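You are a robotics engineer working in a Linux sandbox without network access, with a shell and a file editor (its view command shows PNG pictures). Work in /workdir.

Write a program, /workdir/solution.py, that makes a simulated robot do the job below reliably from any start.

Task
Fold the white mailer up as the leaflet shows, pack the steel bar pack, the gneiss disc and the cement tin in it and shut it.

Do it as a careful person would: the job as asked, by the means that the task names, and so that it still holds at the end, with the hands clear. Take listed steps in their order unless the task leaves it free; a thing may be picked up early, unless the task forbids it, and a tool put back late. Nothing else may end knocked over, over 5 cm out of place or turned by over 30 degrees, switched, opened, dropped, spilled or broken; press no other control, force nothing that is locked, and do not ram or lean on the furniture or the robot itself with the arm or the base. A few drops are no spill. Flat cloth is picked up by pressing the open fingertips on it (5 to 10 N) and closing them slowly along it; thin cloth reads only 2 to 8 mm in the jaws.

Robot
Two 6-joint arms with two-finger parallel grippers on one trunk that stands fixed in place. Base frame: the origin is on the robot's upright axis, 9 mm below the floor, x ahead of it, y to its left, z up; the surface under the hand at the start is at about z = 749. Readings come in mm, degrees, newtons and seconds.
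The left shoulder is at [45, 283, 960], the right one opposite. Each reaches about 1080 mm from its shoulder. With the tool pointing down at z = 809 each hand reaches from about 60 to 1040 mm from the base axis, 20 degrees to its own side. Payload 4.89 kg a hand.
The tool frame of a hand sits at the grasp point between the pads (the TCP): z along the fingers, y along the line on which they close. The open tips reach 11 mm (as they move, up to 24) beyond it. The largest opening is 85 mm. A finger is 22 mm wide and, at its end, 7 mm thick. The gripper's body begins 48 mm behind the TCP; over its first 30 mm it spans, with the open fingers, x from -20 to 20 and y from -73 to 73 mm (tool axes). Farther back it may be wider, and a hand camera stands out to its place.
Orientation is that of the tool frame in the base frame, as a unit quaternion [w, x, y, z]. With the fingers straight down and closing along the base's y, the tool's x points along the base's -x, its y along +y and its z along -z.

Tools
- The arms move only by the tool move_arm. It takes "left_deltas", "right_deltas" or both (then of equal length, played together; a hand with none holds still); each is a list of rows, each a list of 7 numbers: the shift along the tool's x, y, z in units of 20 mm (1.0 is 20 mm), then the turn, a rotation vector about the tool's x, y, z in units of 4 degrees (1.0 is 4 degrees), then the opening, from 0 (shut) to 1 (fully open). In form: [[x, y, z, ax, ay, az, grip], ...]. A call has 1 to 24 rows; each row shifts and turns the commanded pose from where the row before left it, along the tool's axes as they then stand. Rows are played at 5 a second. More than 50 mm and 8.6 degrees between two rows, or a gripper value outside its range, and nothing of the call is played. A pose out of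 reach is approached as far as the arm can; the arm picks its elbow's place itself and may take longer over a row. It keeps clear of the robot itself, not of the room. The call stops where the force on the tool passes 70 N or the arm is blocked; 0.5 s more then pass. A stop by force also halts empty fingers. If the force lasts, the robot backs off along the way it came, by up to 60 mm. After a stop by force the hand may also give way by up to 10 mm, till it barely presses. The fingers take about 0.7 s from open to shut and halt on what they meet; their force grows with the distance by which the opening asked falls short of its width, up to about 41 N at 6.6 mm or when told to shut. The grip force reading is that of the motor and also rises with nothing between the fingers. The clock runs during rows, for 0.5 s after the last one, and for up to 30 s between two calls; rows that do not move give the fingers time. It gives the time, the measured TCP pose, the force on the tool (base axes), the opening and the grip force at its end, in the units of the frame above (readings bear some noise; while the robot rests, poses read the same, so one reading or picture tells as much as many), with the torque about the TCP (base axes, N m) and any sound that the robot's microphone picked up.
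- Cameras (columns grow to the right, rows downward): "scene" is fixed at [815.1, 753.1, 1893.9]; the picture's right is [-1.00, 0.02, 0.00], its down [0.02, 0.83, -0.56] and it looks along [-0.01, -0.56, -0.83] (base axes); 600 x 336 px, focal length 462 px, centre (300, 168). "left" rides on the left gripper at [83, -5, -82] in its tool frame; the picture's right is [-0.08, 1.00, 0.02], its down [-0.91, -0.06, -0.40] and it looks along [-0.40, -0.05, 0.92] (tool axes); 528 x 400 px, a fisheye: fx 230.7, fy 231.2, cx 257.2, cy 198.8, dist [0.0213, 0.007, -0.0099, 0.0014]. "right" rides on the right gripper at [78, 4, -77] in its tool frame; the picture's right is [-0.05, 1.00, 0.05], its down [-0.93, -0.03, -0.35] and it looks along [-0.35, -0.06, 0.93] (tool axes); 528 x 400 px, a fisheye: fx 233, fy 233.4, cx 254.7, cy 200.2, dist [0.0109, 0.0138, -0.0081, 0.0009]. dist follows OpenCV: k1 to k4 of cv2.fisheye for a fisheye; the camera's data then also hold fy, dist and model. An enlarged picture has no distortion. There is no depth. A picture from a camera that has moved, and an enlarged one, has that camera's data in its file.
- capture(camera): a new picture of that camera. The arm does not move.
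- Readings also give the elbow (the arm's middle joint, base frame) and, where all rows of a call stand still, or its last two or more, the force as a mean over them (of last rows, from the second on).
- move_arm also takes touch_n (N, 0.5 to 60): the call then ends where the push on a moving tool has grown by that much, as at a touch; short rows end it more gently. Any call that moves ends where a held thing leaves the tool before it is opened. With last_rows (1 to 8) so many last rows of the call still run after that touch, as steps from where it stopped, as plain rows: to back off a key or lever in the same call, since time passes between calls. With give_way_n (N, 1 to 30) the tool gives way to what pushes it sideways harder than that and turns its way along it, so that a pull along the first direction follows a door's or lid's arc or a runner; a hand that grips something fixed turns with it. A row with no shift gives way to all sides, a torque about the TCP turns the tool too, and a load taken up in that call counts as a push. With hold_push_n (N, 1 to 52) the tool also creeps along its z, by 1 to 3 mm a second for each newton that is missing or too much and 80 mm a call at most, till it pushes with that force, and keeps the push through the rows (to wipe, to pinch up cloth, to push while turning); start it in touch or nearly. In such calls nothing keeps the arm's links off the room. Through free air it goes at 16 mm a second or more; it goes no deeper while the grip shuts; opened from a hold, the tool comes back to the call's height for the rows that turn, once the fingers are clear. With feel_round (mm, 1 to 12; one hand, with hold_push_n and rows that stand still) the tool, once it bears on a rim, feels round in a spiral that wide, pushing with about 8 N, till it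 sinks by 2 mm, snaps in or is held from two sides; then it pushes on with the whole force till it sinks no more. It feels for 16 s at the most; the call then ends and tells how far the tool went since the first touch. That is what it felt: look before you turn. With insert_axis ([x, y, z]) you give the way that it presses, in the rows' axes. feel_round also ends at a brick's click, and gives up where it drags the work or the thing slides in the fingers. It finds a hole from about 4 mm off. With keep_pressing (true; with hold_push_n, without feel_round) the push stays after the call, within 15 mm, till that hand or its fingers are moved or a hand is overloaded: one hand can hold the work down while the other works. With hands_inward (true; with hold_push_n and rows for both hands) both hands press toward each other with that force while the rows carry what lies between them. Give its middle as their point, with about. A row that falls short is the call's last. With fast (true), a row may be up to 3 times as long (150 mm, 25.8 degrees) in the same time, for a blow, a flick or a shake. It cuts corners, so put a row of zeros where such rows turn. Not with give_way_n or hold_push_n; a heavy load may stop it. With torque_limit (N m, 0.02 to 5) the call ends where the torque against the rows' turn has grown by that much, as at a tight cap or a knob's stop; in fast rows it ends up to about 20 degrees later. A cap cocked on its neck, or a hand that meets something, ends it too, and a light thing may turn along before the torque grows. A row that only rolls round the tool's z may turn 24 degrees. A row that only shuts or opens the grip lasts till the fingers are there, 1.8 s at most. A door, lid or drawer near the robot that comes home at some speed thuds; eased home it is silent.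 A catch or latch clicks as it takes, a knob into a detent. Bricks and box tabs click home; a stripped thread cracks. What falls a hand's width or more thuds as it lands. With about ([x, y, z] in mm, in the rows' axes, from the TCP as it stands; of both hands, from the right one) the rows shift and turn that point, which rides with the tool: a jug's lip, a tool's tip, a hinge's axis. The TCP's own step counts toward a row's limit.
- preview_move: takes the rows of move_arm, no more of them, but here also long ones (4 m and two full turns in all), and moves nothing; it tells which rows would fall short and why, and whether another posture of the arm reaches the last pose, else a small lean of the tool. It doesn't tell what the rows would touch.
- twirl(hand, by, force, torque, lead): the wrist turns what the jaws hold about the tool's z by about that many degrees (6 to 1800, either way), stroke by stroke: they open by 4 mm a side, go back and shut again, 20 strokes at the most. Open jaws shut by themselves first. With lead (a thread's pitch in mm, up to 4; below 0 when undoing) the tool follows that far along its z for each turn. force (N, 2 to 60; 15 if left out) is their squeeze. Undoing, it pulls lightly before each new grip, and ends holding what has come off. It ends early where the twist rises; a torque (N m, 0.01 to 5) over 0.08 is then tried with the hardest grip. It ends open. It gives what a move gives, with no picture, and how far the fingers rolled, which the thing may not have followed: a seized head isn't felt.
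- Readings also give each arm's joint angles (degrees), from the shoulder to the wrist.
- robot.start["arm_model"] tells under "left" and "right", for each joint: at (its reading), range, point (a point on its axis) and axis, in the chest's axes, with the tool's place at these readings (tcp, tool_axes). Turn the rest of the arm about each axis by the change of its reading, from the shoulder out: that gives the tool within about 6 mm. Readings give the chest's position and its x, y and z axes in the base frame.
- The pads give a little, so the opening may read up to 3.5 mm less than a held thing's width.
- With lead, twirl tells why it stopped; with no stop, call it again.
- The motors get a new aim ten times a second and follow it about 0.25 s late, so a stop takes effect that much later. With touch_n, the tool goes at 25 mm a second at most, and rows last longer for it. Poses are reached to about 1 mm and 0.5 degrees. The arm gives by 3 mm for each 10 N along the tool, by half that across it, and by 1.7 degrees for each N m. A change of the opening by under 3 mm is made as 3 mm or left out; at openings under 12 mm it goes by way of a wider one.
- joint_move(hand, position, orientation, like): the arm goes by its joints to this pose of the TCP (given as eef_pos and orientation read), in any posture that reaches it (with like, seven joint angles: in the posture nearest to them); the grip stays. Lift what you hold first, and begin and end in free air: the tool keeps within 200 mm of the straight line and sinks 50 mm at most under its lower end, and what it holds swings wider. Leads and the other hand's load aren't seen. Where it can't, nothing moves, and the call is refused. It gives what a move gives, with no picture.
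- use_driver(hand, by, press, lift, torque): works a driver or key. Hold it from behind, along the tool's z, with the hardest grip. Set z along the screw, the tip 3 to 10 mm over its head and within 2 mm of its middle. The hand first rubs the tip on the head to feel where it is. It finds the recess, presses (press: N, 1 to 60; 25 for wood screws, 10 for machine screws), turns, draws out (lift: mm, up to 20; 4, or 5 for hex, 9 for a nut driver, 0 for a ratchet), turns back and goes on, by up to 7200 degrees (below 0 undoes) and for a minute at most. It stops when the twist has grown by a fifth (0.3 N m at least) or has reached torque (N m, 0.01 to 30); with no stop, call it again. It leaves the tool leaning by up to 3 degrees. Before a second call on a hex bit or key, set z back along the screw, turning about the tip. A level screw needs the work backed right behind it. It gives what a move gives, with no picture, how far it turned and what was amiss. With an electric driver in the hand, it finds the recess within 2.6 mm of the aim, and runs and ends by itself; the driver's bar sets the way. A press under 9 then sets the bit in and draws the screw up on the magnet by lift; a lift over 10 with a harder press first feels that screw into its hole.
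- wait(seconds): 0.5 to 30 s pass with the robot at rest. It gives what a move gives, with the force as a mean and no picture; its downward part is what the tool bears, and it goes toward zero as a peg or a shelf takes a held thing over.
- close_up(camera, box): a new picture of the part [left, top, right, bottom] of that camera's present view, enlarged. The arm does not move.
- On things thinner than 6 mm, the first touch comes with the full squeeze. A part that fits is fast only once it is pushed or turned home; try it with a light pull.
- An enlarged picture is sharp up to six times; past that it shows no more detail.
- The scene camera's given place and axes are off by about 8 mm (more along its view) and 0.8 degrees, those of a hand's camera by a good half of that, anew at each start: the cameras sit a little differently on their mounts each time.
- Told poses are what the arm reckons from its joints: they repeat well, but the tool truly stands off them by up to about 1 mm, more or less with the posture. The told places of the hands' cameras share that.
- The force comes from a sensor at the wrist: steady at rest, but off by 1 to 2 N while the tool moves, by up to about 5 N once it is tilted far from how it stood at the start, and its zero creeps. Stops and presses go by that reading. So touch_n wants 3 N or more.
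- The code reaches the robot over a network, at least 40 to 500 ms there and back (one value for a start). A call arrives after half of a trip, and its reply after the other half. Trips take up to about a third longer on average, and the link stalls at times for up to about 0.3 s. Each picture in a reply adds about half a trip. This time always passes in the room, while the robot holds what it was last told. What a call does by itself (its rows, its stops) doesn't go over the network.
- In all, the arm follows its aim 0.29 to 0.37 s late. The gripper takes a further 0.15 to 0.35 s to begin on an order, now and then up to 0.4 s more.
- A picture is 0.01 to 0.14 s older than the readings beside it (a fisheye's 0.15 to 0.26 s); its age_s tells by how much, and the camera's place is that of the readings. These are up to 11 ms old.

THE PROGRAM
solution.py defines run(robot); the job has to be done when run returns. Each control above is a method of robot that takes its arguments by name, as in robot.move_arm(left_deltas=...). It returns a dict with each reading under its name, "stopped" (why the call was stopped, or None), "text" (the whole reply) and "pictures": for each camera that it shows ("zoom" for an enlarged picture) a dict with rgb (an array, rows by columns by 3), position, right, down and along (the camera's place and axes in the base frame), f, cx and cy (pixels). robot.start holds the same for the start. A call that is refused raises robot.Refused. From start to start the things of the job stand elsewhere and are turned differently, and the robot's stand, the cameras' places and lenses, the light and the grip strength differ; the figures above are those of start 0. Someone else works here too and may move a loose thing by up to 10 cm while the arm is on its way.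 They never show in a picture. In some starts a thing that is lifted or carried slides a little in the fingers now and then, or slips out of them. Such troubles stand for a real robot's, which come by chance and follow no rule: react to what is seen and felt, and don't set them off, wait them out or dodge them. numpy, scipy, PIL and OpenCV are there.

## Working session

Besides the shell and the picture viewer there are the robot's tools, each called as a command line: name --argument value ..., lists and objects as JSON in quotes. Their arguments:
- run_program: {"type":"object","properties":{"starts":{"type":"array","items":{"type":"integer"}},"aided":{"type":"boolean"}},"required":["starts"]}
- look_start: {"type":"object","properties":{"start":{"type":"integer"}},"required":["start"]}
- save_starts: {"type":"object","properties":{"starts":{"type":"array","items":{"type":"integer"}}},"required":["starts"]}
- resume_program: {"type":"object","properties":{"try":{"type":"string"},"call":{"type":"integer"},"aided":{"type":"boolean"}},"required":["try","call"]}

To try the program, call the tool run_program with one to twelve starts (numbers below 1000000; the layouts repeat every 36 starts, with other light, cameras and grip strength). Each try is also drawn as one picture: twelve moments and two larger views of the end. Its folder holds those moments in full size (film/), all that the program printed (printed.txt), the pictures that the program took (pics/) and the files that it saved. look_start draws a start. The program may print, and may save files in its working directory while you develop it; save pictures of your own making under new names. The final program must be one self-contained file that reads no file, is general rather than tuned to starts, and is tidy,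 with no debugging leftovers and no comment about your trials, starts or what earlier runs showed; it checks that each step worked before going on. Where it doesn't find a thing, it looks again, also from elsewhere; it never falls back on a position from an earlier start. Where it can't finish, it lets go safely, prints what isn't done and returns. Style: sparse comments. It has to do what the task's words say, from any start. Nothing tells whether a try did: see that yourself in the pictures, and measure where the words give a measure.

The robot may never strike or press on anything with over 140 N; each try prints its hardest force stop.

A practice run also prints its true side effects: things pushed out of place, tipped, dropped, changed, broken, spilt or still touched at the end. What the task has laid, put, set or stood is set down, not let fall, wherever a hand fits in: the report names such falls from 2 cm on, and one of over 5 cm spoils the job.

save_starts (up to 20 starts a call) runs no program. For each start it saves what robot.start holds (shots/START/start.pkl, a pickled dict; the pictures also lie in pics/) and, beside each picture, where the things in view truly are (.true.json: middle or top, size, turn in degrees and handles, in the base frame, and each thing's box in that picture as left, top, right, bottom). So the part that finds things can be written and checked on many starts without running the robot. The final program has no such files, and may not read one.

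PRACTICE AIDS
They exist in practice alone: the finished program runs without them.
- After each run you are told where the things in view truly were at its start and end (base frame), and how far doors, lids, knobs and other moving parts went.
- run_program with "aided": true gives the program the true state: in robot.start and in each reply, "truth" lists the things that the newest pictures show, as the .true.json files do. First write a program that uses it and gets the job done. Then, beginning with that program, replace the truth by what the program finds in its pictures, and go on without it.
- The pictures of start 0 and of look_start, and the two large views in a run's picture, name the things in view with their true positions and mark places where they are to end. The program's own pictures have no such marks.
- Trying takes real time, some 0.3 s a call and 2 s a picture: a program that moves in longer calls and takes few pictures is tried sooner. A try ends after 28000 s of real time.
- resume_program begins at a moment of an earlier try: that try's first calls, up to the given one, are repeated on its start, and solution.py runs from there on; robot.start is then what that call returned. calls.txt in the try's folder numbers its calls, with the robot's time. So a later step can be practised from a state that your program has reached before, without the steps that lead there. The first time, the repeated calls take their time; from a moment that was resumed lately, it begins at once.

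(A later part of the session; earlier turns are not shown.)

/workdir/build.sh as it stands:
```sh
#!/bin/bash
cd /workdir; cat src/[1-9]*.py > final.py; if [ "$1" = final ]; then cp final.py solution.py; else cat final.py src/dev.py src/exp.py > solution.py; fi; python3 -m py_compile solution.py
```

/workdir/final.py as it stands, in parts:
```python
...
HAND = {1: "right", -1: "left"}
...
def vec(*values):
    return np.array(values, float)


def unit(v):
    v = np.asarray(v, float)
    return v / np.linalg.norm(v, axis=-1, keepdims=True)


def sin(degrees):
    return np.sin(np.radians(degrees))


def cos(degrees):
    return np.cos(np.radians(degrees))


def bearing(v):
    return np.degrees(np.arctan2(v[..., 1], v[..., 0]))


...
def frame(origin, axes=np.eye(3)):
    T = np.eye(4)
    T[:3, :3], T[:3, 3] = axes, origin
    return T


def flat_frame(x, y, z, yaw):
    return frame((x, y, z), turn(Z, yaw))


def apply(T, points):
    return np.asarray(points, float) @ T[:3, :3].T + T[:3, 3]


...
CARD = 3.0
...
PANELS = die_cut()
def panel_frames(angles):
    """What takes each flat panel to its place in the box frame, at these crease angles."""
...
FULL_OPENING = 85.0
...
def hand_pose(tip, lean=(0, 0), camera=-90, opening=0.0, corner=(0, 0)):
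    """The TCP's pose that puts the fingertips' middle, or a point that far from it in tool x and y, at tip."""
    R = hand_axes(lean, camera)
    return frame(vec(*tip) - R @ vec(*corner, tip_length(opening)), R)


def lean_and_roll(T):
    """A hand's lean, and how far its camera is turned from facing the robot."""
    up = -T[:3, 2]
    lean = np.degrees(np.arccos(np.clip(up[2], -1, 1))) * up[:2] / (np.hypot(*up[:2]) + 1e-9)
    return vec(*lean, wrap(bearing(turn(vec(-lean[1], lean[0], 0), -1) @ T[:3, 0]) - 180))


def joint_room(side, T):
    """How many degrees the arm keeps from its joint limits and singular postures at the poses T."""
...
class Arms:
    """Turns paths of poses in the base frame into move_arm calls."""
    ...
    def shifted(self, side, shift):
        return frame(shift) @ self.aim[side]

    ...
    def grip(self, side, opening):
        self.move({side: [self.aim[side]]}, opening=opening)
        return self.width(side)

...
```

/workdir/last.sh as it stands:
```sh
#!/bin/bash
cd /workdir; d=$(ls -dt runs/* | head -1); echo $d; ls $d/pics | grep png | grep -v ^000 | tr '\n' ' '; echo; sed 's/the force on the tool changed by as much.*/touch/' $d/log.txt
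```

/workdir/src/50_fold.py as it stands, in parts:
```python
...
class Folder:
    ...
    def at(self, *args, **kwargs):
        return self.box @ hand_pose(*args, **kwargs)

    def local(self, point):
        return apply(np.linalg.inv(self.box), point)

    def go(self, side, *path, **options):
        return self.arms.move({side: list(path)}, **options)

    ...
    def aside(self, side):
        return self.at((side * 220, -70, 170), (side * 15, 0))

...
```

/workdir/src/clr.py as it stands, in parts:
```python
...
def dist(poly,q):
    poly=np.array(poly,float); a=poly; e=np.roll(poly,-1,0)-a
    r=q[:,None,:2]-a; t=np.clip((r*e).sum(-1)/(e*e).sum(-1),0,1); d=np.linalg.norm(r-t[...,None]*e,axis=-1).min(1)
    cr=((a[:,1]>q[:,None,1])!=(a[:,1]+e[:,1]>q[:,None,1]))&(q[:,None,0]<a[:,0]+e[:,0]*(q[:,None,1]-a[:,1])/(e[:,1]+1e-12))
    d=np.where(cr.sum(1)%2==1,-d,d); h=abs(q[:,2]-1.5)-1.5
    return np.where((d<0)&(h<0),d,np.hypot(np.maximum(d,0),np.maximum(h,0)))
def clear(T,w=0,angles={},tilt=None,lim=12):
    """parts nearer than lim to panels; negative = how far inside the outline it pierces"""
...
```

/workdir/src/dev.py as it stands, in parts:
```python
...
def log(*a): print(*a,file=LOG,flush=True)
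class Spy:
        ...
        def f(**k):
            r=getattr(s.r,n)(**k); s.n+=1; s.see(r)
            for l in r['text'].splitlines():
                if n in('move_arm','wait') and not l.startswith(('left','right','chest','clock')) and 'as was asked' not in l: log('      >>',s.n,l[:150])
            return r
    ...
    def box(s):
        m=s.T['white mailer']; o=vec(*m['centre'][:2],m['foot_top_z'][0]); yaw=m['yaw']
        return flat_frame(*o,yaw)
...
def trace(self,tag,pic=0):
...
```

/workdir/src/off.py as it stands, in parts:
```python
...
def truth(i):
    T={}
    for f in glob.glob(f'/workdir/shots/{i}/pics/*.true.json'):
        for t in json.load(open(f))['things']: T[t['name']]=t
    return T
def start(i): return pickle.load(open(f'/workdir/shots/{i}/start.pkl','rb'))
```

```bash
cd /workdir && cat src/off.py src/clr.py mont.py; ls runs; ls runs/025_start0 runs/025_start0/pics; ls shots/0 shots/0/pics; nproc; free -g
```

```text
"""offline helpers"""
import numpy as np, json, cv2, glob, pickle
def load(f):
    c=json.load(open(f[:-4]+'.json')); c={k:(np.array(v) if isinstance(v,list) else v) for k,v in c.items()}
    c['rgb']=cv2.imread(f)[:,:,::-1].copy(); return c
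def project(c,P):
    d=np.asarray(P,float)-c['position']; x,y,z=d@c['right'],d@c['down'],d@c['along']
    if c.get('model')=='fisheye':
        r=np.hypot(x,y)+1e-9; t=np.arctan2(r,z); k=c['dist']; s=t*(1+k[0]*t**2+k[1]*t**4+k[2]*t**6+k[3]*t**8)/r
        s=np.where(t<1.25,s,1e3)
    else: s=1/np.maximum(z,1e-3)
    return np.stack([c['cx']+c['f']*x*s,c['cy']+c.get('fy',c['f'])*y*s],-1)
def warp(c,P):
    u=project(c,P).astype(np.float32); return cv2.remap(c['rgb'],u[...,0],u[...,1],cv2.INTER_LINEAR)
def truth(i):
    T={}
    for f in glob.glob(f'/workdir/shots/{i}/pics/*.true.json'):
        for t in json.load(open(f))['things']: T[t['name']]=t
    return T
def start(i): return pickle.load(open(f'/workdir/shots/{i}/start.pkl','rb'))
"""offline clearance checker"""
import sys; sys.path.insert(0,'/workdir')
from final import *
def boxpts(x,y,d,st=3):
    g=[np.linspace(a,b,max(2,int(abs(b-a)/st)+1)) for a,b in(x,y,d)]
    return np.stack(np.meshgrid(*g),-1).reshape(-1,3)
def parts(w):
    t=tip_length(w); P={}
    def add(n,p,z0): p=p.copy(); p[:,2]=z0-p[:,2]; P[n]=np.r_[P.get(n,np.zeros((0,3))),p]
    for s in(1,-1):
        add('pad%+d'%s,boxpts((-11,11),(s*w/2,s*(w/2+7)),(0,37),2),t)
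        add('bak%+d'%s,boxpts((-7.5,7.5),(s*(w/2+7),s*(w/2+13)),(6,45),2),t)
        d0=24-t
        for d in np.arange(40+d0,103,3):
            y=np.interp(d,(40+d0,50+d0,87,103),(w/2+15,w/2+31,62+w*.03,50+w*.2))
            add('link%+d'%s,boxpts((-20,20),(s*(0 if d>72 else w/2*(72-d)/(32-d0)),s*y),(d,d)),24)
    a=np.linspace(0,360,60)
    for d in np.arange(105,320,5): add('body',np.c_[42*cos(a),42*sin(a),0*a+d],24)
    add('conn',boxpts((-55,-40),(-12,12),(105,145)),24)
    add('cam',boxpts((62,102),(-20,20),(88,128)),24); add('cam',boxpts((40,70),(-10,10),(120,160)),24)
    return P
def dist(poly,q):
    poly=np.array(poly,float); a=poly; e=np.roll(poly,-1,0)-a
    r=q[:,None,:2]-a; t=np.clip((r*e).sum(-1)/(e*e).sum(-1),0,1); d=np.linalg.norm(r-t[...,None]*e,axis=-1).min(1)
    cr=((a[:,1]>q[:,None,1])!=(a[:,1]+e[:,1]>q[:,None,1]))&(q[:,None,0]<a[:,0]+e[:,0]*(q[:,None,1]-a[:,1])/(e[:,1]+1e-12))
    d=np.where(cr.sum(1)%2==1,-d,d); h=abs(q[:,2]-1.5)-1.5
    return np.where((d<0)&(h<0),d,np.hypot(np.maximum(d,0),np.maximum(h,0)))
def clear(T,w=0,angles={},tilt=None,lim=12):
    """parts nearer than lim to panels; negative = how far inside the outline it pierces"""
    F=panel_frames(angles); out=[]
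    for n,p in parts(w).items():
        p=apply(T,p)
        if p[:,2].min()<lim/2 and not n.startswith(('pad','bak')): out.append('%s/table %.0f'%(n,p[:,2].min()))
        for k,(_,_,_,poly) in PANELS.items():
            M=F[k] if tilt is None else tilt@F[k]
            q=apply(np.linalg.inv(M),p); q=q[abs(q[:,2]-1.5)<lim+2]
            if len(q):
                d=dist(poly,q).min()
                if d<lim: out.append('%s/%s %.0f'%(n,k if isinstance(k,str) else k[0]+'%+d'%k[1],d))
    return ', '.join(out)
def between(A,wa,B,wb):
    from scipy.spatial import cKDTree
    return min((cKDTree(apply(A,p)).query(apply(B,q)[::3])[0].min().round(),n,m) for n,p in parts(wa).items() for m,q in parts(wb).items())
def seesaw(a,edge=-80):
    R=turn(X,a); p=vec(0,edge,0); return frame(p-R@p,R)
#!/usr/bin/env python3
import sys,cv2,numpy as np
out=sys.argv[1]; cols=int(sys.argv[2]); sc=float(sys.argv[3])
ims=[cv2.imread(f) for f in sys.argv[4:]]
h=max(i.shape[0] for i in ims); w=max(i.shape[1] for i in ims)
o=[]
for f,i in zip(sys.argv[4:],ims):
    c=np.zeros((h,w,3),np.uint8); c[:i.shape[0],:i.shape[1]]=i
    c=cv2.resize(c,None,fx=sc,fy=sc,interpolation=cv2.INTER_CUBIC if sc>1 else cv2.INTER_AREA)
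    cv2.putText(c,f.split('/')[-1][:-4],(3,14),0,.5,(0,255,255),1); o.append(c)
while len(o)%cols: o.append(np.zeros_like(o[0]))
cv2.imwrite(out,np.vstack([np.hstack(o[r:r+cols]) for r in range(0,len(o),cols)]))
003_start0
004_start0
005_start0
006_start0
007_start0
008_start0
009_start0
009_start1
009_start3
010_start0
011_start0
012_start0
013_start0
014_start0
015_start0
016_start0
017_start0
018_start0
019_start0
020_start0
021_start0
022_start0
023_start0
024_start0
025_start0
runs/025_start0:
calls.txt
film
film.png
log.txt
pics
printed.txt
solution.py

runs/025_start0/pics:
180_right.json
180_right.png
181_zoom.json
181_zoom.png
182_scene.json
182_scene.png
183_zoom.json
183_zoom.png
shots/0:
pics
start.pkl

shots/0/pics:
000_left.json
000_left.png
000_left.true.json
000_right.json
000_right.png
000_right.true.json
000_scene.json
000_scene.png
000_scene.true.json
2
               total        used        free      shared  buff/cache   available
Mem:               3           0           3           0           0           3
Swap:              0           0           0
```

View /workdir/start0/pics/000_scene.png

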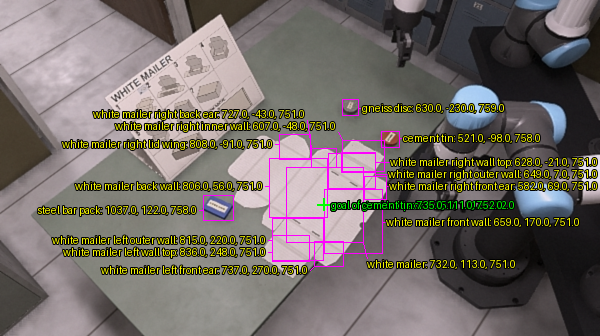

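```bash
cd /workdir && ./mont.py pics/m.png 2 1 runs/025_start0/pics/180_right.png runs/025_start0/pics/181_zoom.png runs/025_start0/pics/182_scene.png runs/025_start0/pics/183_zoom.png; cat runs/025_start0/log.txt; tail -22 runs/025_start0/calls.txt | cut -c1-150
```

```text
  1 233.0 lean2      l[-49 -63  40] e1 w3 F[-4  1 -2] r[100   0  24] e4 w9 F[ 2 -1 10] box [1 1 1 0] fw=90 lfe=90 liw=92 low=90 lwt=87 rbe=90 rfe=90 riw=115 rlw=2 row=90 rwt=65
  2 234.0 lean4      l[-49 -62  40] e1 w3 F[-6  2 -2] r[100   1  24] e4 w10 F[ 7 -6 16] box [0 1 1 0] fw=90 lfe=90 liw=92 low=90 lwt=87 rbe=90 rfe=90 riw=114 rlw=2 row=90 rwt=66
  3 235.0 lean6      l[-49 -62  40] e1 w3 F[-3  2 -2] r[100   1  23] e4 w11 F[ 5 -3 11] box [0 1 1 0] fw=90 lfe=90 liw=92 low=90 lwt=87 rbe=90 rfe=90 riw=110 rlw=2 row=90 rwt=70
  4 236.1 lean8      l[-49 -62  41] e1 w3 F[-3  1  0] r[101   1  23] e4 w12 F[ 4 -2  7] box [0 1 1 0] fw=90 lfe=90 liw=92 low=90 lwt=87 rbe=90 rfe=90 riw=105 rlw=2 row=90 rwt=76
      >> 5 heard: click, click
  5 237.1 lean10     l[-49 -62  41] e1 w3 F[-4  2 -3] r[101   1  23] e4 w14 F[ 5 -4  9] box [0 1 1 0] fw=90 lfe=90 liw=92 low=90 lwt=87 rbe=90 rfe=90 riw=100 rlw=2 row=90 rwt=80
  6 238.7 open       l[-49 -62  41] e1 w3 F[0 0 1] r[103   1  20] e1 w30 F[ 0 -1  0] box [1 0 0 0] fw=90 lfe=90 liw=92 low=90 lwt=87 rbe=90 rfe=90 riw=98 rlw=2 row=90 rwt=81
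  9 243.4 tamp       l[-49 -62  40] e1 w3 F[-2  1  0] r[97 -1 66] e13 w0 F[ 4 -4 31] box [1 0 0 0] fw=90 lfe=90 liw=92 low=90 lwt=87 rbe=90 rfe=90 riw=86 rlw=2 row=90 rwt=94
 10 244.6 tamped     l[-49 -62  41] e1 w3 F[0 0 0] r[ 99  -1 100] e1 w0 F[ 0 -1  0] box [1 0 0 0] fw=90 lfe=90 liw=92 low=90 lwt=87 rbe=90 rfe=90 riw=86 rlw=2 row=90 rwt=93
 13 252.6 end        l[-220  -68  170] e2 w40 F[0 0 1] r[219 -70 170] e1 w0 F[-1  0  0] box [1 0 0 0] lfe=90 liw=92 low=90 lwt=87 rbe=90 rfe=90 riw=86 rlw=2 row=90 rwt=93
126 225.5 s move_arm
127 227.8 s move_arm
128 229.2 s move_arm
129 232.0 s move_arm
130 233.0 s move_arm
131 234.0 s move_arm
132 235.0 s move_arm
133 236.1 s move_arm
134 237.1 s move_arm
135 238.7 s move_arm
136 240.0 s move_arm
137 241.6 s move_arm
138 243.4 s move_arm
139 244.6 s move_arm
140 246.3 s move_arm
141 250.1 s move_arm
142 252.6 s move_arm
143 255.4 s move_arm
144 255.6 s capture
145 255.7 s close_up
146 255.9 s capture
147 256.1 s close_up
```

View /workdir/pics/m.png

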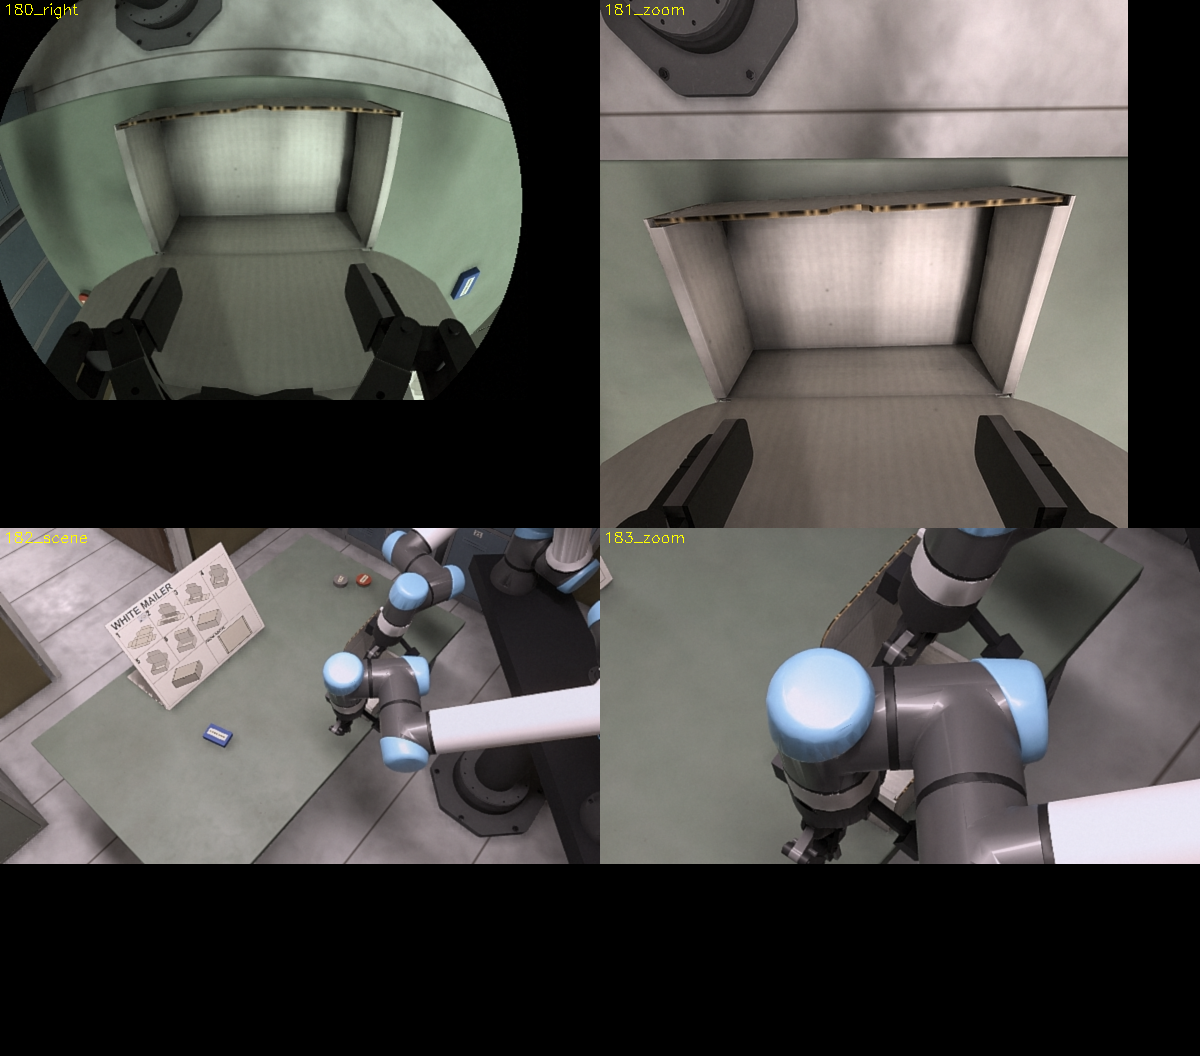

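```bash
cd /workdir && python3 -c "
import sys; sys.path.insert(0,'src')
from off import *
s=start(0)
for j in s['arm_model']['left']['joints'] if 'joints' in s['arm_model']['left'] else s['arm_model']['left']: print(j)
T=truth(0)
for k in ['steel bar pack','gneiss disc','cement tin','white mailer','white mailer right lid wing']: print(T[k])
print(list(T))
"; cat runs/011_start0/solution.py | tail -42
```

```text
at
range
point
axis
slides
tcp
tool_axes
{'name': 'steel bar pack', 'centre': [1037.0, 122.0, 758.0], 'size': [72.0, 46.0, 17.0], 'yaw': 152.0, 'tilt': 0, 'foot_top_z': [749.0, 766.0], 'box': [226, 343, 251, 361]}
{'name': 'gneiss disc', 'centre': [630.0, -230.0, 759.0], 'size': [52.0, 52.0, 19.0], 'yaw': 66.0, 'tilt': 0, 'foot_top_z': [749.0, 769.0], 'box': [59, 223, 80, 249]}
{'name': 'cement tin', 'centre': [521.0, -98.0, 758.0], 'size': [54.0, 54.0, 18.0], 'yaw': 52.0, 'tilt': 0, 'foot_top_z': [749.0, 767.0], 'box': [80, 171, 106, 201]}
{'name': 'white mailer', 'centre': [732.0, 113.0, 751.0], 'size': [206.0, 123.0, 3.0], 'yaw': -128.0, 'tilt': 0, 'foot_top_z': [749.0, 752.0], 'box': [158, 228, 276, 310]}
{'name': 'white mailer right lid wing', 'centre': [808.0, -91.0, 751.0], 'handles': [[804.0, -117.0, 751.0]], 'moves': 'turns', 'axis': [-0.79, 0.61, 0.0], 'pivot': [820.0, -71.0, 751.0], 'now': 0.0, 'shut_open': [90.0, 0.0], 'box': [126, 282, 159, 312]}
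['white mailer', 'steel bar pack', 'white mailer inside', 'gneiss disc', 'cement tin', 'white mailer front wall', 'white mailer right front ear', 'white mailer right inner wall', 'white mailer right wall top', 'white mailer left front ear', 'white mailer right outer wall', 'white mailer right back ear', 'white mailer left outer wall', 'white mailer right lid wing', 'white mailer left wall top', 'white mailer back wall']
    d=p-cam['position']; z=d@cam['along']; u=cam['cx']+cam['f']*(d@cam['right'])/z; v=cam['cy']+cam['f']*(d@cam['down'])/z; w=cam['f']*hw/z
    return [max(0,int(u-w*1.78)),max(0,int(v-w)),min(600,int(u+w*1.78)),min(336,int(v+w))]
def trace(self,tag,pic=0):
    a=self.arms; r=a.robot
    if pic and PICS:
        if not hasattr(self,'_cam'): self._cam=r.capture(camera='scene')['pictures']['scene']
        r.close_up(camera='scene',box=zoombox(self._cam,apply(self.box,(0,0,90)),170))
    b=np.linalg.inv(self.box)@r.box()
    log('%3d %5.1f %-10s'%(r.n,a.reading['clock'],tag),*['%s%s e%.0f w%.0f F%s'%(HAND[h][0],self.local(a.tip(h)).round().astype(int),np.linalg.norm((a.pose(h)-a.aim[h])[:3,3]),a.width(h),(self.box[:3,:3].T@a.force(h)).round().astype(int)) for h in(-1,1)],
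        'box',np.r_[b[:2,3],bearing(b[:3,0]),r.T['white mailer']['tilt']].round().astype(int),r.angles())
    if pic==2: log([l for l in a.reading['text'].splitlines() if not l.startswith(('left','right','chest','clock'))])
Folder.trace=trace
PICS=True
PICS=True
def run(robot):
    r=Spy(robot); a=Arms(r); f=Folder(a); f.box=r.box(); z=f.box[2,3]
    try:
        for n,to in(('gneiss disc',(640,-480)),('cement tin',(560,-480))):
          for attempt in range(3):
            c=r.T[n]['centre']; P=lambda xy,h: hand_pose((*xy[:2],z+h),camera=180,opening=54)
            try:
                f.go(1,P(c,70),P(c,3),opening=80); a.grip(1,0); log(n,a.width(1),a.reading['right_grip_force']); f.go(1,P(c,33),P(to,33),P(to,4)); a.grip(1,80); f.go(1,P(to,60)); break
            except Failed as e:
                log(e); f.go(1,a.shifted(1,(0,0,40)),opening=80); r.capture(camera='scene'); log(r.T[n])
        goal=f.box@flat_frame(215,-25,0,0)
        a.move({s:[f.at((s*150,140,80)),f.at((s*150,140,6))] for s in HAND},opening=0)
        for s in HAND: f.go(s,f.nudged(s,0,0,-12),speed=10,touch_n=4)
        f.trace('table')
        zz={s:f.local(a.tip(s))[2] for s in HAND}
        a.move({s:[f.at((s*131,135,zz[s]))] for s in HAND},speed=40); f.trace('caged')
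        f.box=goal
        a.move({s:[f.at((s*131,135,zz[s]))] for s in HAND},speed=100); f.trace('moved')
        a.move({s:[f.at((s*137,137,10)),f.at((s*170,137,100)),f.aside(s)] for s in HAND}); f.trace('off',1)
        f.box=r.box()
        f.raise_back(1); f.box=r.box()
        f.raise_front(-1); f.box=r.box()
        for s in(-1,1):
            if s==1: f.go(1,f.nudged(1,20,0,100),f.aside(1)); f.hold_floor(-1)
            f.fold_ear(s,-1); f.fold_ear(s,1); f.box=r.box()
        f.trace('ears',1)
        f.roll_side(1)
    except Exception: log(traceback.format_exc()); f.trace('error',2)
```

```bash
cd /workdir && python3 -c "
import sys; sys.path.insert(0,'src')
from off import *
np.set_printoptions(precision=2,suppress=True)
s=start(0)
for h in('left','right'):
  for k,v in s['arm_model'][h].items(): print(h,k,np.array(v).tolist())
for i in range(36):
    T=truth(i); m=T['white mailer']
    o=[]
    for k in ['steel bar pack','gneiss disc','cement tin']:
        if k not in T: o.append('   --unseen--'); continue
        c=np.array(T[k]['centre'][:2]); d=[np.hypot(*(c-(60,y))) for y in(420,-420)]
        o.append('(%4d,%4d) L%4d R%4d'%(*c,*d))
    print(i,m['centre'][:2],m['yaw'],' | '.join(o))
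"
```

```text
left at [6.36, -0.81, 0.0, 109.33, 108.52, 90.01, 6.27]
left range [[-170.0, 170.0], [-95.0, 112.0], [0.0, 0.0], [2.0, 164.0], [-66.0, 273.0], [-170.0, 170.0], [-175.0, 175.0]]
left point [[60.0, 420.0, 0.0], [44.7, 282.8, 0.0], [44.7, 282.8, 0.0], [53.2, 413.7, 425.0], [422.7, 372.5, 300.5], [408.6, 246.3, 300.5], [508.0, 235.2, 200.5]]
left axis [[0.0, 0.0, -1.0], [0.1108, 0.9938, 0.0], [0.0, 0.0, 0.0], [0.1108, 0.9938, 0.0], [-0.1108, -0.9938, 0.0], [0.9938, -0.1108, 0.0001], [-0.0001, -0.0002, 1.0]]
left slides [False, False, False, False, False, False, False]
left tcp [508.0, 235.3, 58.4]
left tool_axes [[-1.0, 0.0017, -0.0001], [0.0017, 1.0, 0.0002], [0.0001, 0.0002, -1.0]]
right at [14.12, 5.68, 0.0, 96.56, 102.28, 90.0, 14.11]
right range [[-170.0, 170.0], [-95.0, 112.0], [0.0, 0.0], [2.0, 164.0], [-66.0, 273.0], [-170.0, 170.0], [-175.0, 175.0]]
right point [[60.0, -420.0, 0.0], [26.3, -286.2, 0.0], [26.3, -286.2, 0.0], [99.1, -403.0, 422.9], [470.6, -309.5, 339.8], [439.6, -186.4, 339.8], [536.6, -161.9, 239.9]]
right axis [[0.0, 0.0, 1.0], [-0.2439, 0.9698, 0.0], [0.0, 0.0, 0.0], [-0.2439, 0.9698, 0.0], [0.2439, -0.9698, 0.0], [-0.9698, -0.2439, -0.0006], [0.0006, 0.0002, -1.0]]
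right slides [False, False, False, False, False, False, False]
right tcp [536.7, -161.9, 97.8]
right tool_axes [[-1.0, -0.0002, -0.0006], [-0.0002, 1.0, 0.0002], [0.0006, 0.0002, -1.0]]
0 [732.0, 113.0] -128.0 (1037, 122) L1021 R1117 | ( 630,-230) L 864 R 600 | ( 521, -98) L 693 R 562
1 [706.0, 129.0] -124.0 ( 457,-246) L 775 R 433 | ( 957, 282) L 907 R1139 | ( 787,-160) L 930 R 772
2 [678.0, 435.0] 139.0 ( 639,  37) L 694 R 737 | ( 692, 694) L 688 R1280 | ( 570,  90) L 607 R 721
3 [708.0, 96.0] -131.0 ( 419,-183) L 701 R 430 | ( 506,-109) L 691 R 543 | ( 865, 309) L 812 R1086
4 [685.0, 149.0] -104.0 ( 554,-122) L 733 R 576 | ( 402,-180) L 690 R 417 | ( 974, 420) L 914 R1241
5 [702.0, 41.0] 177.0 ( 640,-328) L 946 R 587 | ( 461,-104) L 659 R 510 | ( 906, 480) L 848 R1235
6 [677.0, 33.0] -148.0 (1001, 303) L 948 R1186 | ( 416,-178) L 695 R 430 | ( 589,-313) L 903 R 539
7 [571.0, 498.0] -85.0 ( 608, 792) L 662 R1330 | ( 552, 134) L 569 R 740 | ( 445, 215) L 436 R 742
8 [685.0, 41.0] -115.0 ( 481,-291) L 826 R 440 | (1019, 319) L 964 R1210 | ( 472,-162) L 713 R 486
9 [748.0, 200.0] -103.0 ( 537, -21) L 649 R 621 | ( 944, 479) L 885 R1260 | ( 445, -59) L 614 R 527
10 [690.0, 232.0] -124.0 ( 901, 571) L 854 R1299 | ( 496,  38) L 579 R 632 | ( 450, -85) L 638 R 514
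11 [793.0, 221.0] 171.0 ( 504, -94) L 679 R 550 | ( 566, -13) L 665 R 649 | ( 892, 462) L 833 R1212
12 [745.0, 9.0] -132.0 ( 635,-256) L 887 R 597 | ( 463,-152) L 699 R 483 | (1041,  86) L1036 R1103
13 [672.0, 128.0] -131.0 ( 661,-218) L 876 R 634 | ( 947, 349) L 889 R1173 | ( 491,-156) L 719 R 505
14 [715.0, -80.0] -94.0 ( 912, 167) L 888 R1034 | ( 496,-153) L 720 R 511 | ( 526,-284) L 844 R 485
15 [589.0, 433.0] -104.0 ( 587, -38) L 698 R 650 | ( 490, 122) L 523 R 691 | ( 638, 715) L 648 R1273
16 [691.0, 150.0] -134.0 ( 917, 438) L 857 R1212 | ( 605,-244) L 859 R 572 | ( 499, -34) L 631 R 584
17 [697.0, 30.0] -153.0 ( 611,-215) L 840 R 587 | ( 428,-126) L 658 R 471 | (1094, 265) L1045 R1240
18 [717.0, 263.0] -119.0 ( 930, 464) L 871 R1240 | ( 427,-134) L 664 R 465 | ( 502, -10) L 616 R 602
19 [706.0, 98.0] -92.0 ( 904, 420) L 844 R1190 | ( 520,  -2) L 624 R 621 | ( 600,-174) L 802 R 593
20 [713.0, 122.0] -177.0 (1015, 181) L 984 R1128 | ( 592,-148) L 778 R 597 | ( 481,-130) L 692 R 511
21 [712.0, 178.0] -76.0 ( 477,  14) L 582 R 601 | ( 662,-102) L 796 R 680 | ( 831, 576) L 786 R1259
22 [769.0, 111.0] -133.0 (1012, 154) L 988 R1111 | ( 522,-216) L 786 R 505 | ( 489,-123) L 692 R 521
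23 [732.0, 55.0] -135.0 ( 632,-252) L 882 R 596 | (1002, 306) L 948 R1189 | ( 437,-140) L 675 R 469
24 [718.0, 94.0] -144.0 ( 509,-109) L 693 R 546 | ( 977, 297) L 925 R1164 | ( 355,-119) L 614 R 421
25 [732.0, 237.0] -144.0 ( 898, 469) L 839 R1221 | ( 597, -31) L 701 R 663 | ( 760, -76) L 857 R 779
26 [698.0, 99.0] -125.0 ( 661,-134) L 817 R 665 | ( 514,-195) L 764 R 506 | ( 889, 481) L 831 R1224
27 [660.0, 388.0] -23.0 ( 430, 203) L 428 R 724 | ( 443, 336) L 392 R 847 | ( 669, 762) L 698 R1329
28 [575.0, 359.0] -77.0 ( 441, 152) L 465 R 687 | ( 688, 728) L 699 R1308 | ( 524,  82) L 574 R 683
29 [484.0, 442.0] -88.0 ( 631, 138) L 636 R 798 | ( 763, 745) L 774 R1360 | ( 628, 262) L 589 R 887
30 [785.0, 368.0] 54.0 ( 678, 795) L 722 R1363 | ( 484,  99) L 531 R 670 | ( 510, -27) L 634 R 597
31 [734.0, 306.0] -151.0 ( 543,  84) L 588 R 698 | ( 853, 596) L 812 R1288 | ( 670,  69) L 703 R 781
32 [756.0, 113.0] -139.0 ( 703,-116) L 837 R 711 | ( 529,-115) L 711 R 559 | ( 882, 423) L 822 R1177
33 [739.0, 128.0] -150.0 ( 961, 316) L 906 R1163 | ( 545,-269) L 842 R 507 | ( 470,-115) L 674 R 511
34 [706.0, 78.0] -133.0 ( 501,-215) L 773 R 486 | ( 573,-170) L 781 R 570 | (1043, 327) L 987 R1234
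35 [595.0, 439.0] -57.0 ( 611, 789) L 663 R1328 | ( 486,  79) L 545 R 656 | ( 560, 158) L 564 R 764
```

```bash
cd /workdir && cat > src/60_pack.py <<'EOF'


# ---------------------------------------------------------------- packing

PACK, DISC, TIN = "steel bar pack", "gneiss disc", "cement tin"
PACKING_LEAN = 15


class Thing:
    """A thing to be packed: its frame lies under its middle, with x along its longer side."""

    def __init__(self, name, place, length, width):
        self.name, self.place, self.length, self.width = name, place, length, width

    def span(self, camera):
        return self.length if camera % 180 == 90 else self.width

    def grasp(self, camera, lean):
        """The hand's pose in the thing's frame, leaning toward its camera about the line on which it closes."""
        toward = vec(cos(camera), sin(camera))
        height = 2.5 + 11 * abs(sin(lean))
        return hand_pose((*(height - 10) * sin(lean) * toward, height), lean * toward, camera, self.span(camera))


class Packer(Folder):
    def pick(self, side, thing, camera, lean):
        arms, grasp = self.arms, thing.place @ thing.grasp(camera, lean)
        self.go(side, frame(110 * Z) @ grasp, frame(40 * Z) @ grasp, opening=min(FULL_OPENING, thing.span(camera) + 22))
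        self.go(side, grasp, speed=100)
        arms.grip(side, 0)
        self.trace("gripped")
        self.go(side, arms.shifted(side, 30 * Z), speed=100, rest=2)
        self.trace("lifted")

    def set_down(self, side, pose, opening):
        self.go(side, frame(6 * Z) @ pose, speed=100)
        self.go(side, frame(-4 * Z) @ pose, speed=10, touch_n=7)
        self.trace("down")
        self.arms.grip(side, opening)

    def shift_thing(self, thing, spot):
        options = []
        for side in HAND:
            for camera in range(0, 360, 90 if thing.name == PACK else 15):
                for lean in (0, 15, -15, 22, -28, -38):
                    held = thing.grasp(camera, lean)
                    for spin in range(-90, 91, 15):
                        place = flat_frame(*spot, thing.place[2, 3], bearing(thing.place[:3, 0]) + spin)
                        ends = np.array([frame(h * Z) @ T @ held for T in (thing.place, place) for h in (0, 110)])
                        rolls = [lean_and_roll(T)[2] for T in ends]
                        if np.ptp(rolls) < 100:
                            score = min(joint_room(side, ends).min(), 15) - abs(lean) / 8 - abs(spin) / 60 - thing.span(camera) / 10 - abs(rolls[0]) / 90
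                            options.append((score, side, camera, lean, place))
        score, side, camera, lean, place = max(options, key=lambda o: o[0])
        log("shift", score, side, camera, lean)
        self.pick(side, thing, camera, lean)
        pose = place @ thing.grasp(camera, lean)
        self.go(side, frame(30 * Z) @ pose)
        self.set_down(side, pose, min(FULL_OPENING, thing.span(camera) + 20))
        self.go(side, frame(110 * Z) @ pose)
        thing.place = place

    def put_in(self, thing, x, y):
        options = []
        for side in HAND:
            for camera in range(0, 360, 180 if thing.name == PACK else 15):
                pose = thing.place @ thing.grasp(camera, PACKING_LEAN)
                room = joint_room(side, np.array([pose, frame(110 * Z) @ pose])).min()
                options.append((min(room, 15) + 3 * side * np.sign(self.local(thing.place[:3, 3])[0]) - abs(lean_and_roll(pose)[2]) / 90, side, camera))
        score, side, camera = max(options)
        log("put", score, side, camera)
        self.pick(side, thing, camera, PACKING_LEAN)
        entry = np.clip(x, -28, 28)

        def over(x, y, z):
            return self.box @ flat_frame(x, y, z, -90) @ thing.grasp(0, PACKING_LEAN)
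        self.go(side, over(side * 240, -5, 30), over(side * 175, -5, 78), over(entry, -5, 78), over(entry, y, 55))
        self.set_down(side, over(entry, y, CARD), thing.width + 8)
        self.trace("open")
        self.go(side, over(entry, y, 30), speed=100)
        if entry != x:
            way = np.sign(x)

            def pusher(x, z):
                return self.at((x - way * (thing.width / 2 + 13), y, z), (0, -PACKING_LEAN))
            self.go(side, pusher(entry - way * 5, 32), opening=0, rest=3)
            self.go(side, pusher(entry - way * 5, 9), pusher(x, 9), speed=50)
            self.trace("pushed")
            self.go(side, pusher(x - way * 6, 9), pusher(x - way * 6, 40))
        self.go(side, self.at((entry, 0, 100), (0, -PACKING_LEAN)), self.aside(side))
EOF
cat >> src/dev.py <<'EOF'
def true_thing(r,n,z):
    t=r.T[n]; return Thing(n,flat_frame(*t['centre'][:2],z,t['yaw']),*t['size'][:2])
_rows=Arms.rows
def rows(self,paths,speed):
    o=_rows(self,paths,speed)
    for s,p in o.items():
        m=joint_room(s,np.array(p)).min()
        if m<0: log('      !! room',HAND[s],round(m))
    return o
Arms.rows=rows
EOF
cat > src/exp.py <<'EOF'
PICS=False
def run(robot):
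    r=Spy(robot); a=Arms(r); f=Packer(a); r.capture(camera='scene'); f.box=r.box(); z=f.box[2,3]
    try:
        a.opening={1:0,-1:40}
        p,d,t=[true_thing(r,n,z) for n in(PACK,DISC,TIN)]
        f.shift_thing(p,apply(f.box,(-340,40,0))[:2]); r.capture(camera='left'); p=true_thing(r,PACK,z)
        f.put_in(p,-81+p.width/2,4)
        f.put_in(t,85-t.width/2,57-t.width/2)
        f.put_in(d,18,-49+d.width/2)
        f.trace('packed')
        f.go(1,f.at((0,10,130),(0,-10)),opening=85,rest=3); r.capture(camera='right'); r.close_up(camera='right',box=[110,40,410,300])
        for n in(PACK,DISC,TIN): log(n,f.local(r.T[n]['centre']),r.T[n]['yaw'],r.T[n]['tilt'])
    except Exception: log(traceback.format_exc()); f.trace('error',2)
EOF
./build.sh
```

```text
(no output)
```

resume_program --try "025_start0" --call 142 --aided true

```text
start 0: the program ran to its end; ended at 356 s after 52 calls; force stops 0; side effects: none; picture: runs/026_start0/film.png
truly, at the start (base frame, mm): white mailer middle [732.0, 113.0, 751.0], turned -128.0 degrees; steel bar pack middle [1037.0, 122.0, 758.0], turned 152.0 degrees; white mailer inside top [735.0, 111.0, 752.0], turned -128.0 degrees; gneiss disc middle [630.0, -230.0, 759.0], turned 66.0 degrees; cement tin middle [521.0, -98.0, 758.0], turned 52.0 degrees; white mailer front wall middle [659.0, 170.0, 751.0], turned to 0.0 degrees (shut 90.0, open 0.0); white mailer right front ear middle [582.0, 69.0, 751.0], turned to -0.0 degrees (shut 90.0, open 0.0); white mailer right inner wall middle [607.0, -48.0, 751.0], turned to 0.0 degrees (shut 90.0, open 0.0); white mailer right wall top middle [628.0, -21.0, 751.0], turned to 0.0 degrees (shut 90.0, open 0.0); white mailer left front ear middle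 [737.0, 270.0, 751.0], turned to -0.0 degrees (shut 90.0, open 0.0); white mailer right outer wall middle [649.0, 7.0, 751.0], turned to 0.0 degrees (shut 90.0, open 0.0); white mailer right back ear middle [727.0, -43.0, 751.0], turned to 0.0 degrees (shut 90.0, open 0.0); white mailer left outer wall middle [815.0, 220.0, 751.0], turned to 0.0 degrees (shut 90.0, open 0.0); white mailer right lid wing middle [808.0, -91.0, 751.0], turned to 0.0 degrees (shut 90.0, open 0.0); white mailer left wall top middle [836.0, 248.0, 751.0], turned to 0.0 degrees (shut 90.0, open 0.0); white mailer back wall middle [806.0, 56.0, 751.0], turned to -0.0 degrees (shut 90.0, open 0.0)
truly, at the end (base frame, mm): white mailer middle [597.0, -24.0, 751.0], turned -126.0 degrees; steel bar pack middle [636.0, 19.0, 761.0], turned 141.0 degrees; white mailer inside top [600.0, -26.0, 752.0], turned -126.0 degrees; gneiss disc middle [558.0, -29.0, 762.0], turned 20.0 degrees; cement tin middle [584.0, -98.0, 761.0], turned 11.0 degrees; white mailer lid middle [647.0, -60.0, 874.0], turned to -0.3 degrees (shut 90.0, open 0.0); white mailer tuck flap middle [646.0, -60.0, 962.0], turned to 1.3 degrees (shut 90.0, open 0.0); white mailer right lid wing middle [578.0, -153.0, 875.0], turned to 1.4 degrees (shut 90.0, open 0.0); white mailer right wall top middle [538.0, -105.0, 814.0], turned to 92.7 degrees (shut 90.0, open 0.0); white mailer back wall middle [647.0, -60.0, 782.0], turned to 90.2 degrees (shut 90.0, open 0.0); white mailer front wall middle [547.0, 13.0, 782.0], turned to 89.7 degrees (shut 90.0, open 0.0); white mailer left wall top middle [656.0, 57.0, 814.0], turned to 86.8 degrees (shut 90.0, open 0.0); white mailer left lid wing middle [715.0, 33.0, 875.0],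 turned to 0.0 degrees (shut 90.0, open 0.0); white mailer right inner wall middle [540.0, -102.0, 782.0], turned to 86.7 degrees (shut 90.0, open 0.0); white mailer right outer wall middle [536.0, -107.0, 783.0], turned to 89.6 degrees (shut 90.0, open 0.0); white mailer right front ear middle [511.0, -85.0, 781.0], turned to 89.5 degrees (shut 90.0, open 0.0)
truly, parts that move: white mailer front wall turns from 90 (shut) to 0 (open) degrees: 0 at the start, 0 to 89.8 on the way, 89.7 at the end; white mailer right front ear turns from 90 (shut) to 0 (open) degrees: -0 at the start, -0 to 90 on the way, 89.5 at the end; white mailer right inner wall turns from 90 (shut) to 0 (open) degrees: 0 at the start, 0 to 115.7 on the way, 86.7 at the end; white mailer right wall top turns from 90 (shut) to 0 (open) degrees: 0 at the start, 0 to 94.1 on the way, 92.7 at the end; white mailer left front ear turns from 90 (shut) to 0 (open) degrees: -0 at the start, -0 to -0 on the way, -0 at the end; white mailer right outer wall turns from 90 (shut) to 0 (open) degrees: 0 at the start, 0 to 90.4 on the way, 89.6 at the end; white mailer right back ear turns from 90 (shut) to 0 (open) degrees: 0 at the start, 0 to 0 on the way, 0 at the end; white mailer left outer wall turns from 90 (shut) to 0 (open) degrees: 0 at the start, 0 to 89.6 on the way, 89.6 at the end
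```

```bash
cd /workdir && ./last.sh | sed 's/ lfe.*//; s/ fw=.*//' | cut -c1-170
```

```text
runs/026_start0
180_scene.png 192_left.png 236_right.png 237_zoom.png 
shift 1.6381633481537137 -1 180 -38
  5 264.9 gripped    l[-405  247    8] e1 w46 F[ 0 -1  1] r[218 -70 170] e0 w0 F[-1  0  1] box [0 0 0 0] bw=90
  6 266.5 lifted     l[-405  247   38] e1 w46 F[-1 -1 -2] r[218 -70 170] e0 w0 F[0 0 0] box [0 0 0 0] bw=90
  9 272.4 down       l[-341   41   13] e0 w46 F[ 0 -1  0] r[218 -70 170] e0 w0 F[0 0 0] box [0 0 0 0] lbe=90 liw=92 low=90 lwt=87 rfe=90 riw=86 rlw=2 row=90 rwt=93 tf=1
put 17.68888888888889 -1 0
 16 286.6 gripped    l[-341   42    5] e1 w46 F[0 0 0] r[218 -70 170] e0 w0 F[0 0 1] box [0 0 0 0] lbe=90 liw=92 low=90 lwt=87 rfe=90 riw=86 rlw=2 row=90 rwt=93 tf=1
 17 288.2 lifted     l[-341   42   35] e1 w46 F[ 0  0 -2] r[218 -70 170] e0 w0 F[0 0 1] box [0 0 0 0] lbe=90 liw=92 low=90 lwt=87 rfe=90 riw=86 rlw=2 row=90 rwt=93 tf=1
 20 294.4 down       l[-27   5  12] e0 w46 F[0 0 1] r[218 -70 170] e0 w0 F[0 0 0] box [0 0 0 0] bw=90
 21 295.8 open       l[-27   5  13] e0 w54 F[-1  0  0] r[218 -70 170] e0 w0 F[0 0 0] box [0 0 0 0] bw=90
 24 301.0 pushed     l[-22   4   9] e1 w0 F[0 0 0] r[217 -70 170] e0 w0 F[-1  0  0] box [0 0 0 0] bw=90
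put 17.92222222222222 1 135
 29 311.3 gripped    l[-221  -70  169] e2 w0 F[0 0 0] r[362 269   5] e1 w53 F[0 0 1] box [0 0 0 0] bw=90
 30 313.0 lifted     l[-221  -70  169] e2 w0 F[0 0 0] r[362 269  35] e1 w53 F[ 0  0 -1] box [0 0 0 0] bw=90
 33 321.3 down       l[-221  -70  169] e2 w0 F[0 0 0] r[29 31  8] e0 w53 F[-1  0  1] box [0 0 0 0] bw=90
 34 322.7 open       l[-221  -70  169] e2 w0 F[0 1 0] r[29 31 10] e0 w62 F[0 0 0] box [0 0 0 0] bw=90
      >> 36 the right forearm leant on something, up to 5 N
      >> 37 the right forearm leant on something, up to 23 N
 37 327.8 pushed     l[-221  -70  169] e2 w0 F[0 0 0] r[18 29 10] e1 w0 F[-3  0  1] box [-10   4   4   0] bw=90
put 17.944444444444443 1 120
 42 338.8 gripped    l[-221  -70  169] e2 w0 F[0 0 0] r[311 332   4] e2 w51 F[-1  0  1] box [-10   4   4   0] bw=90
 43 340.4 lifted     l[-221  -70  169] e2 w0 F[0 0 0] r[311 331  34] e2 w51 F[-1  0 -2] box [-10   4   4   0] bw=90
 46 347.8 down       l[-221  -70  169] e2 w0 F[0 0 0] r[ 18 -22  10] e0 w51 F[-1  0  2] box [-10   4   4   0] bw=90
 47 349.2 open       l[-221  -70  169] e2 w0 F[0 0 0] r[ 18 -22  12] e0 w60 F[-1 -1  1] box [-10   4   4   0] bw=90
 49 353.0 packed     l[-221  -70  169] e1 w0 F[0 0 0] r[222 -71 175] e1 w60 F[-1  1  0] box [-10   4   4   0] lbe=90 liw=92 low=90 lwt=87 rfe=90 riw=87 rlw=1 row=90 rwt=9
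steel bar pack [-68.3   6.7  12. ] 141.0 0
gneiss disc [ 18.6 -22.2  13. ] 20.0 0
cement tin [54.8 42.1 12. ] 11.0 0
```

View /workdir/runs/026_start0/film.png

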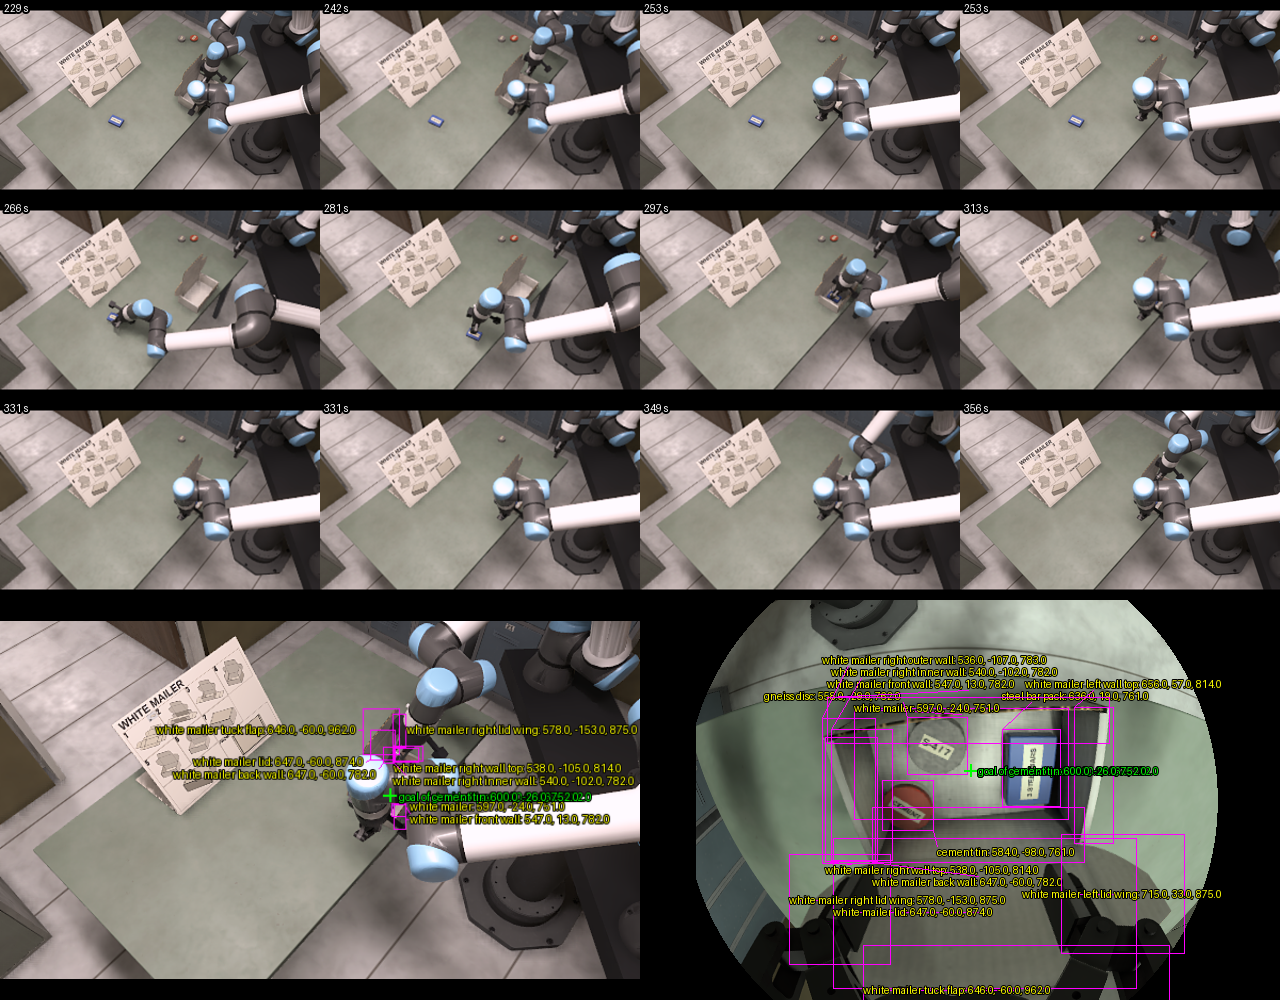

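```bash
cd /workdir && ls runs/026_start0/film; cat runs/026_start0/printed.txt | head
```

```text
00_229s.png
01_242s.png
02_253s.png
03_253s.png
04_266s.png
05_281s.png
06_297s.png
07_313s.png
08_331s.png
09_331s.png
10_349s.png
11_356s.png
```

```bash
cd /workdir && cat >> src/clr.py <<'EOF'
def arm_points(side,T):
    m=vec(1,-side,1); z=T[:3,2]*m; wr=T[:3,3]*m-242.1*z-vec(60,420,960)
    hd=bearing(wr)+np.degrees(np.arcsin(133.9/np.hypot(*wr[:2]))); out=vec(cos(hd),sin(hd),0); ac=np.cross(Z,out); link=unit(np.cross(z,ac))
    e=wr-100*link; r,h=e@out,e[2]
    el=np.degrees(np.arccos(np.clip((r*r+h*h-425**2-392.3**2)/(2*425*392.3),-1,1)))
    sh=np.degrees(np.arctan2(r,h)-np.arctan2(392.3*sin(el),425+392.3*cos(el)))
    E=425*(sin(sh)*out+cos(sh)*Z); w1=e+127*ac
    caps={'w3':(wr-20*z,wr+100*z,40),'w2':(e-20*link,wr,40),'w1':(w1+20*ac,e,40),'fore':(E-7*ac,w1,40),'elbow':(E-20*ac,E-150*ac,58),'upper':(-138*ac,E-138*ac,52)}
    return {k:((a+vec(60,420,960))*m,(b+vec(60,420,960))*m,r) for k,(a,b,r) in caps.items()}
def armclear(side,box,T,angles={},lim=25):
    F=panel_frames(angles); out=[]
    for n,(a,b,r) in arm_points(side,box@T).items():
        p=apply(np.linalg.inv(box),np.linspace(a,b,40))
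        for k,(_,_,_,poly) in PANELS.items():
            d=max(dist(poly,apply(np.linalg.inv(F[k]),p)).min(),0)-r
            if d<lim: out.append('%s/%s %.0f'%(n,k if isinstance(k,str) else k[0]+'%+d'%k[1],d))
        if p[:,2].min()-r<lim and n[0]=='w': out.append('%s/table %.0f'%(n,p[:,2].min()-r))
    return ', '.join(out)
def armarm(box,A,B):
    P=arm_points(1,box@A); Q=arm_points(-1,box@B)
    return min((np.linalg.norm(np.linspace(a,b,30)[:,None]-np.linspace(c,d,30),axis=-1).min().round()-r-q,n,m) for n,(a,b,r) in P.items() for m,(c,d,q) in Q.items())
TRAY={'front':90,'back':90,**{(n,s):90 for n in('front ear','back ear','outer','top','inner') for s in(1,-1)}}
EOF
cat > /tmp/t.py <<'EOF'
import sys; sys.path.insert(0,'/workdir/src')
from clr import *
np.set_printoptions(precision=0,suppress=True)
box=flat_frame(587,-29,749,-130)
for x in(29,-16):
  for z in(32,9):
    T=hand_pose((x,30,z),(0,-15)); print(x,z,armclear(1,box,T,TRAY,60),'|',clear(T,0,TRAY))
print({k:apply(np.linalg.inv(box),np.array(v[:2])) for k,v in arm_points(1,box@T).items()})
EOF
python3 /tmp/t.py
```

```text
29 32 w3/lid 33, w3/flap 33, w3/wing+1 57 | conn/lid 4
29 9 w3/lid 33, w3/flap 34, w3/wing+1 56, w1/flap 52, fore/flap 53 | pad+1/floor 3, bak+1/floor 10, pad-1/floor 3, bak-1/floor 10, conn/lid 4, cam/front 11
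-16 32 w3/lid 33, w3/flap 33, w1/flap 25, fore/flap 25 | conn/lid 4
-16 9 w3/lid 33, w3/flap 34, w1/lid 41, w1/flap 10, w1/wing+1 45, fore/lid 41, fore/flap 10, fore/wing+1 46 | pad+1/floor 3, bak+1/floor 10, pad-1/floor 3, bak-1/floor 10, conn/lid 4, cam/front 11
{'w3': array([[-16., -44., 285.],
       [-16., -13., 169.]]), 'w2': array([[ 95., -83., 254.],
       [-16., -39., 266.]]), 'w1': array([[130.,  61., 256.],
       [ 77., -75., 256.]]), 'fore': array([[380., -58., 535.],
       [123.,  43., 256.]]), 'elbow': array([[ 375.,  -70.,  535.],
       [ 328., -191.,  535.]]), 'upper': array([[ 588., -281.,  211.],
       [ 332., -180.,  535.]])}
```

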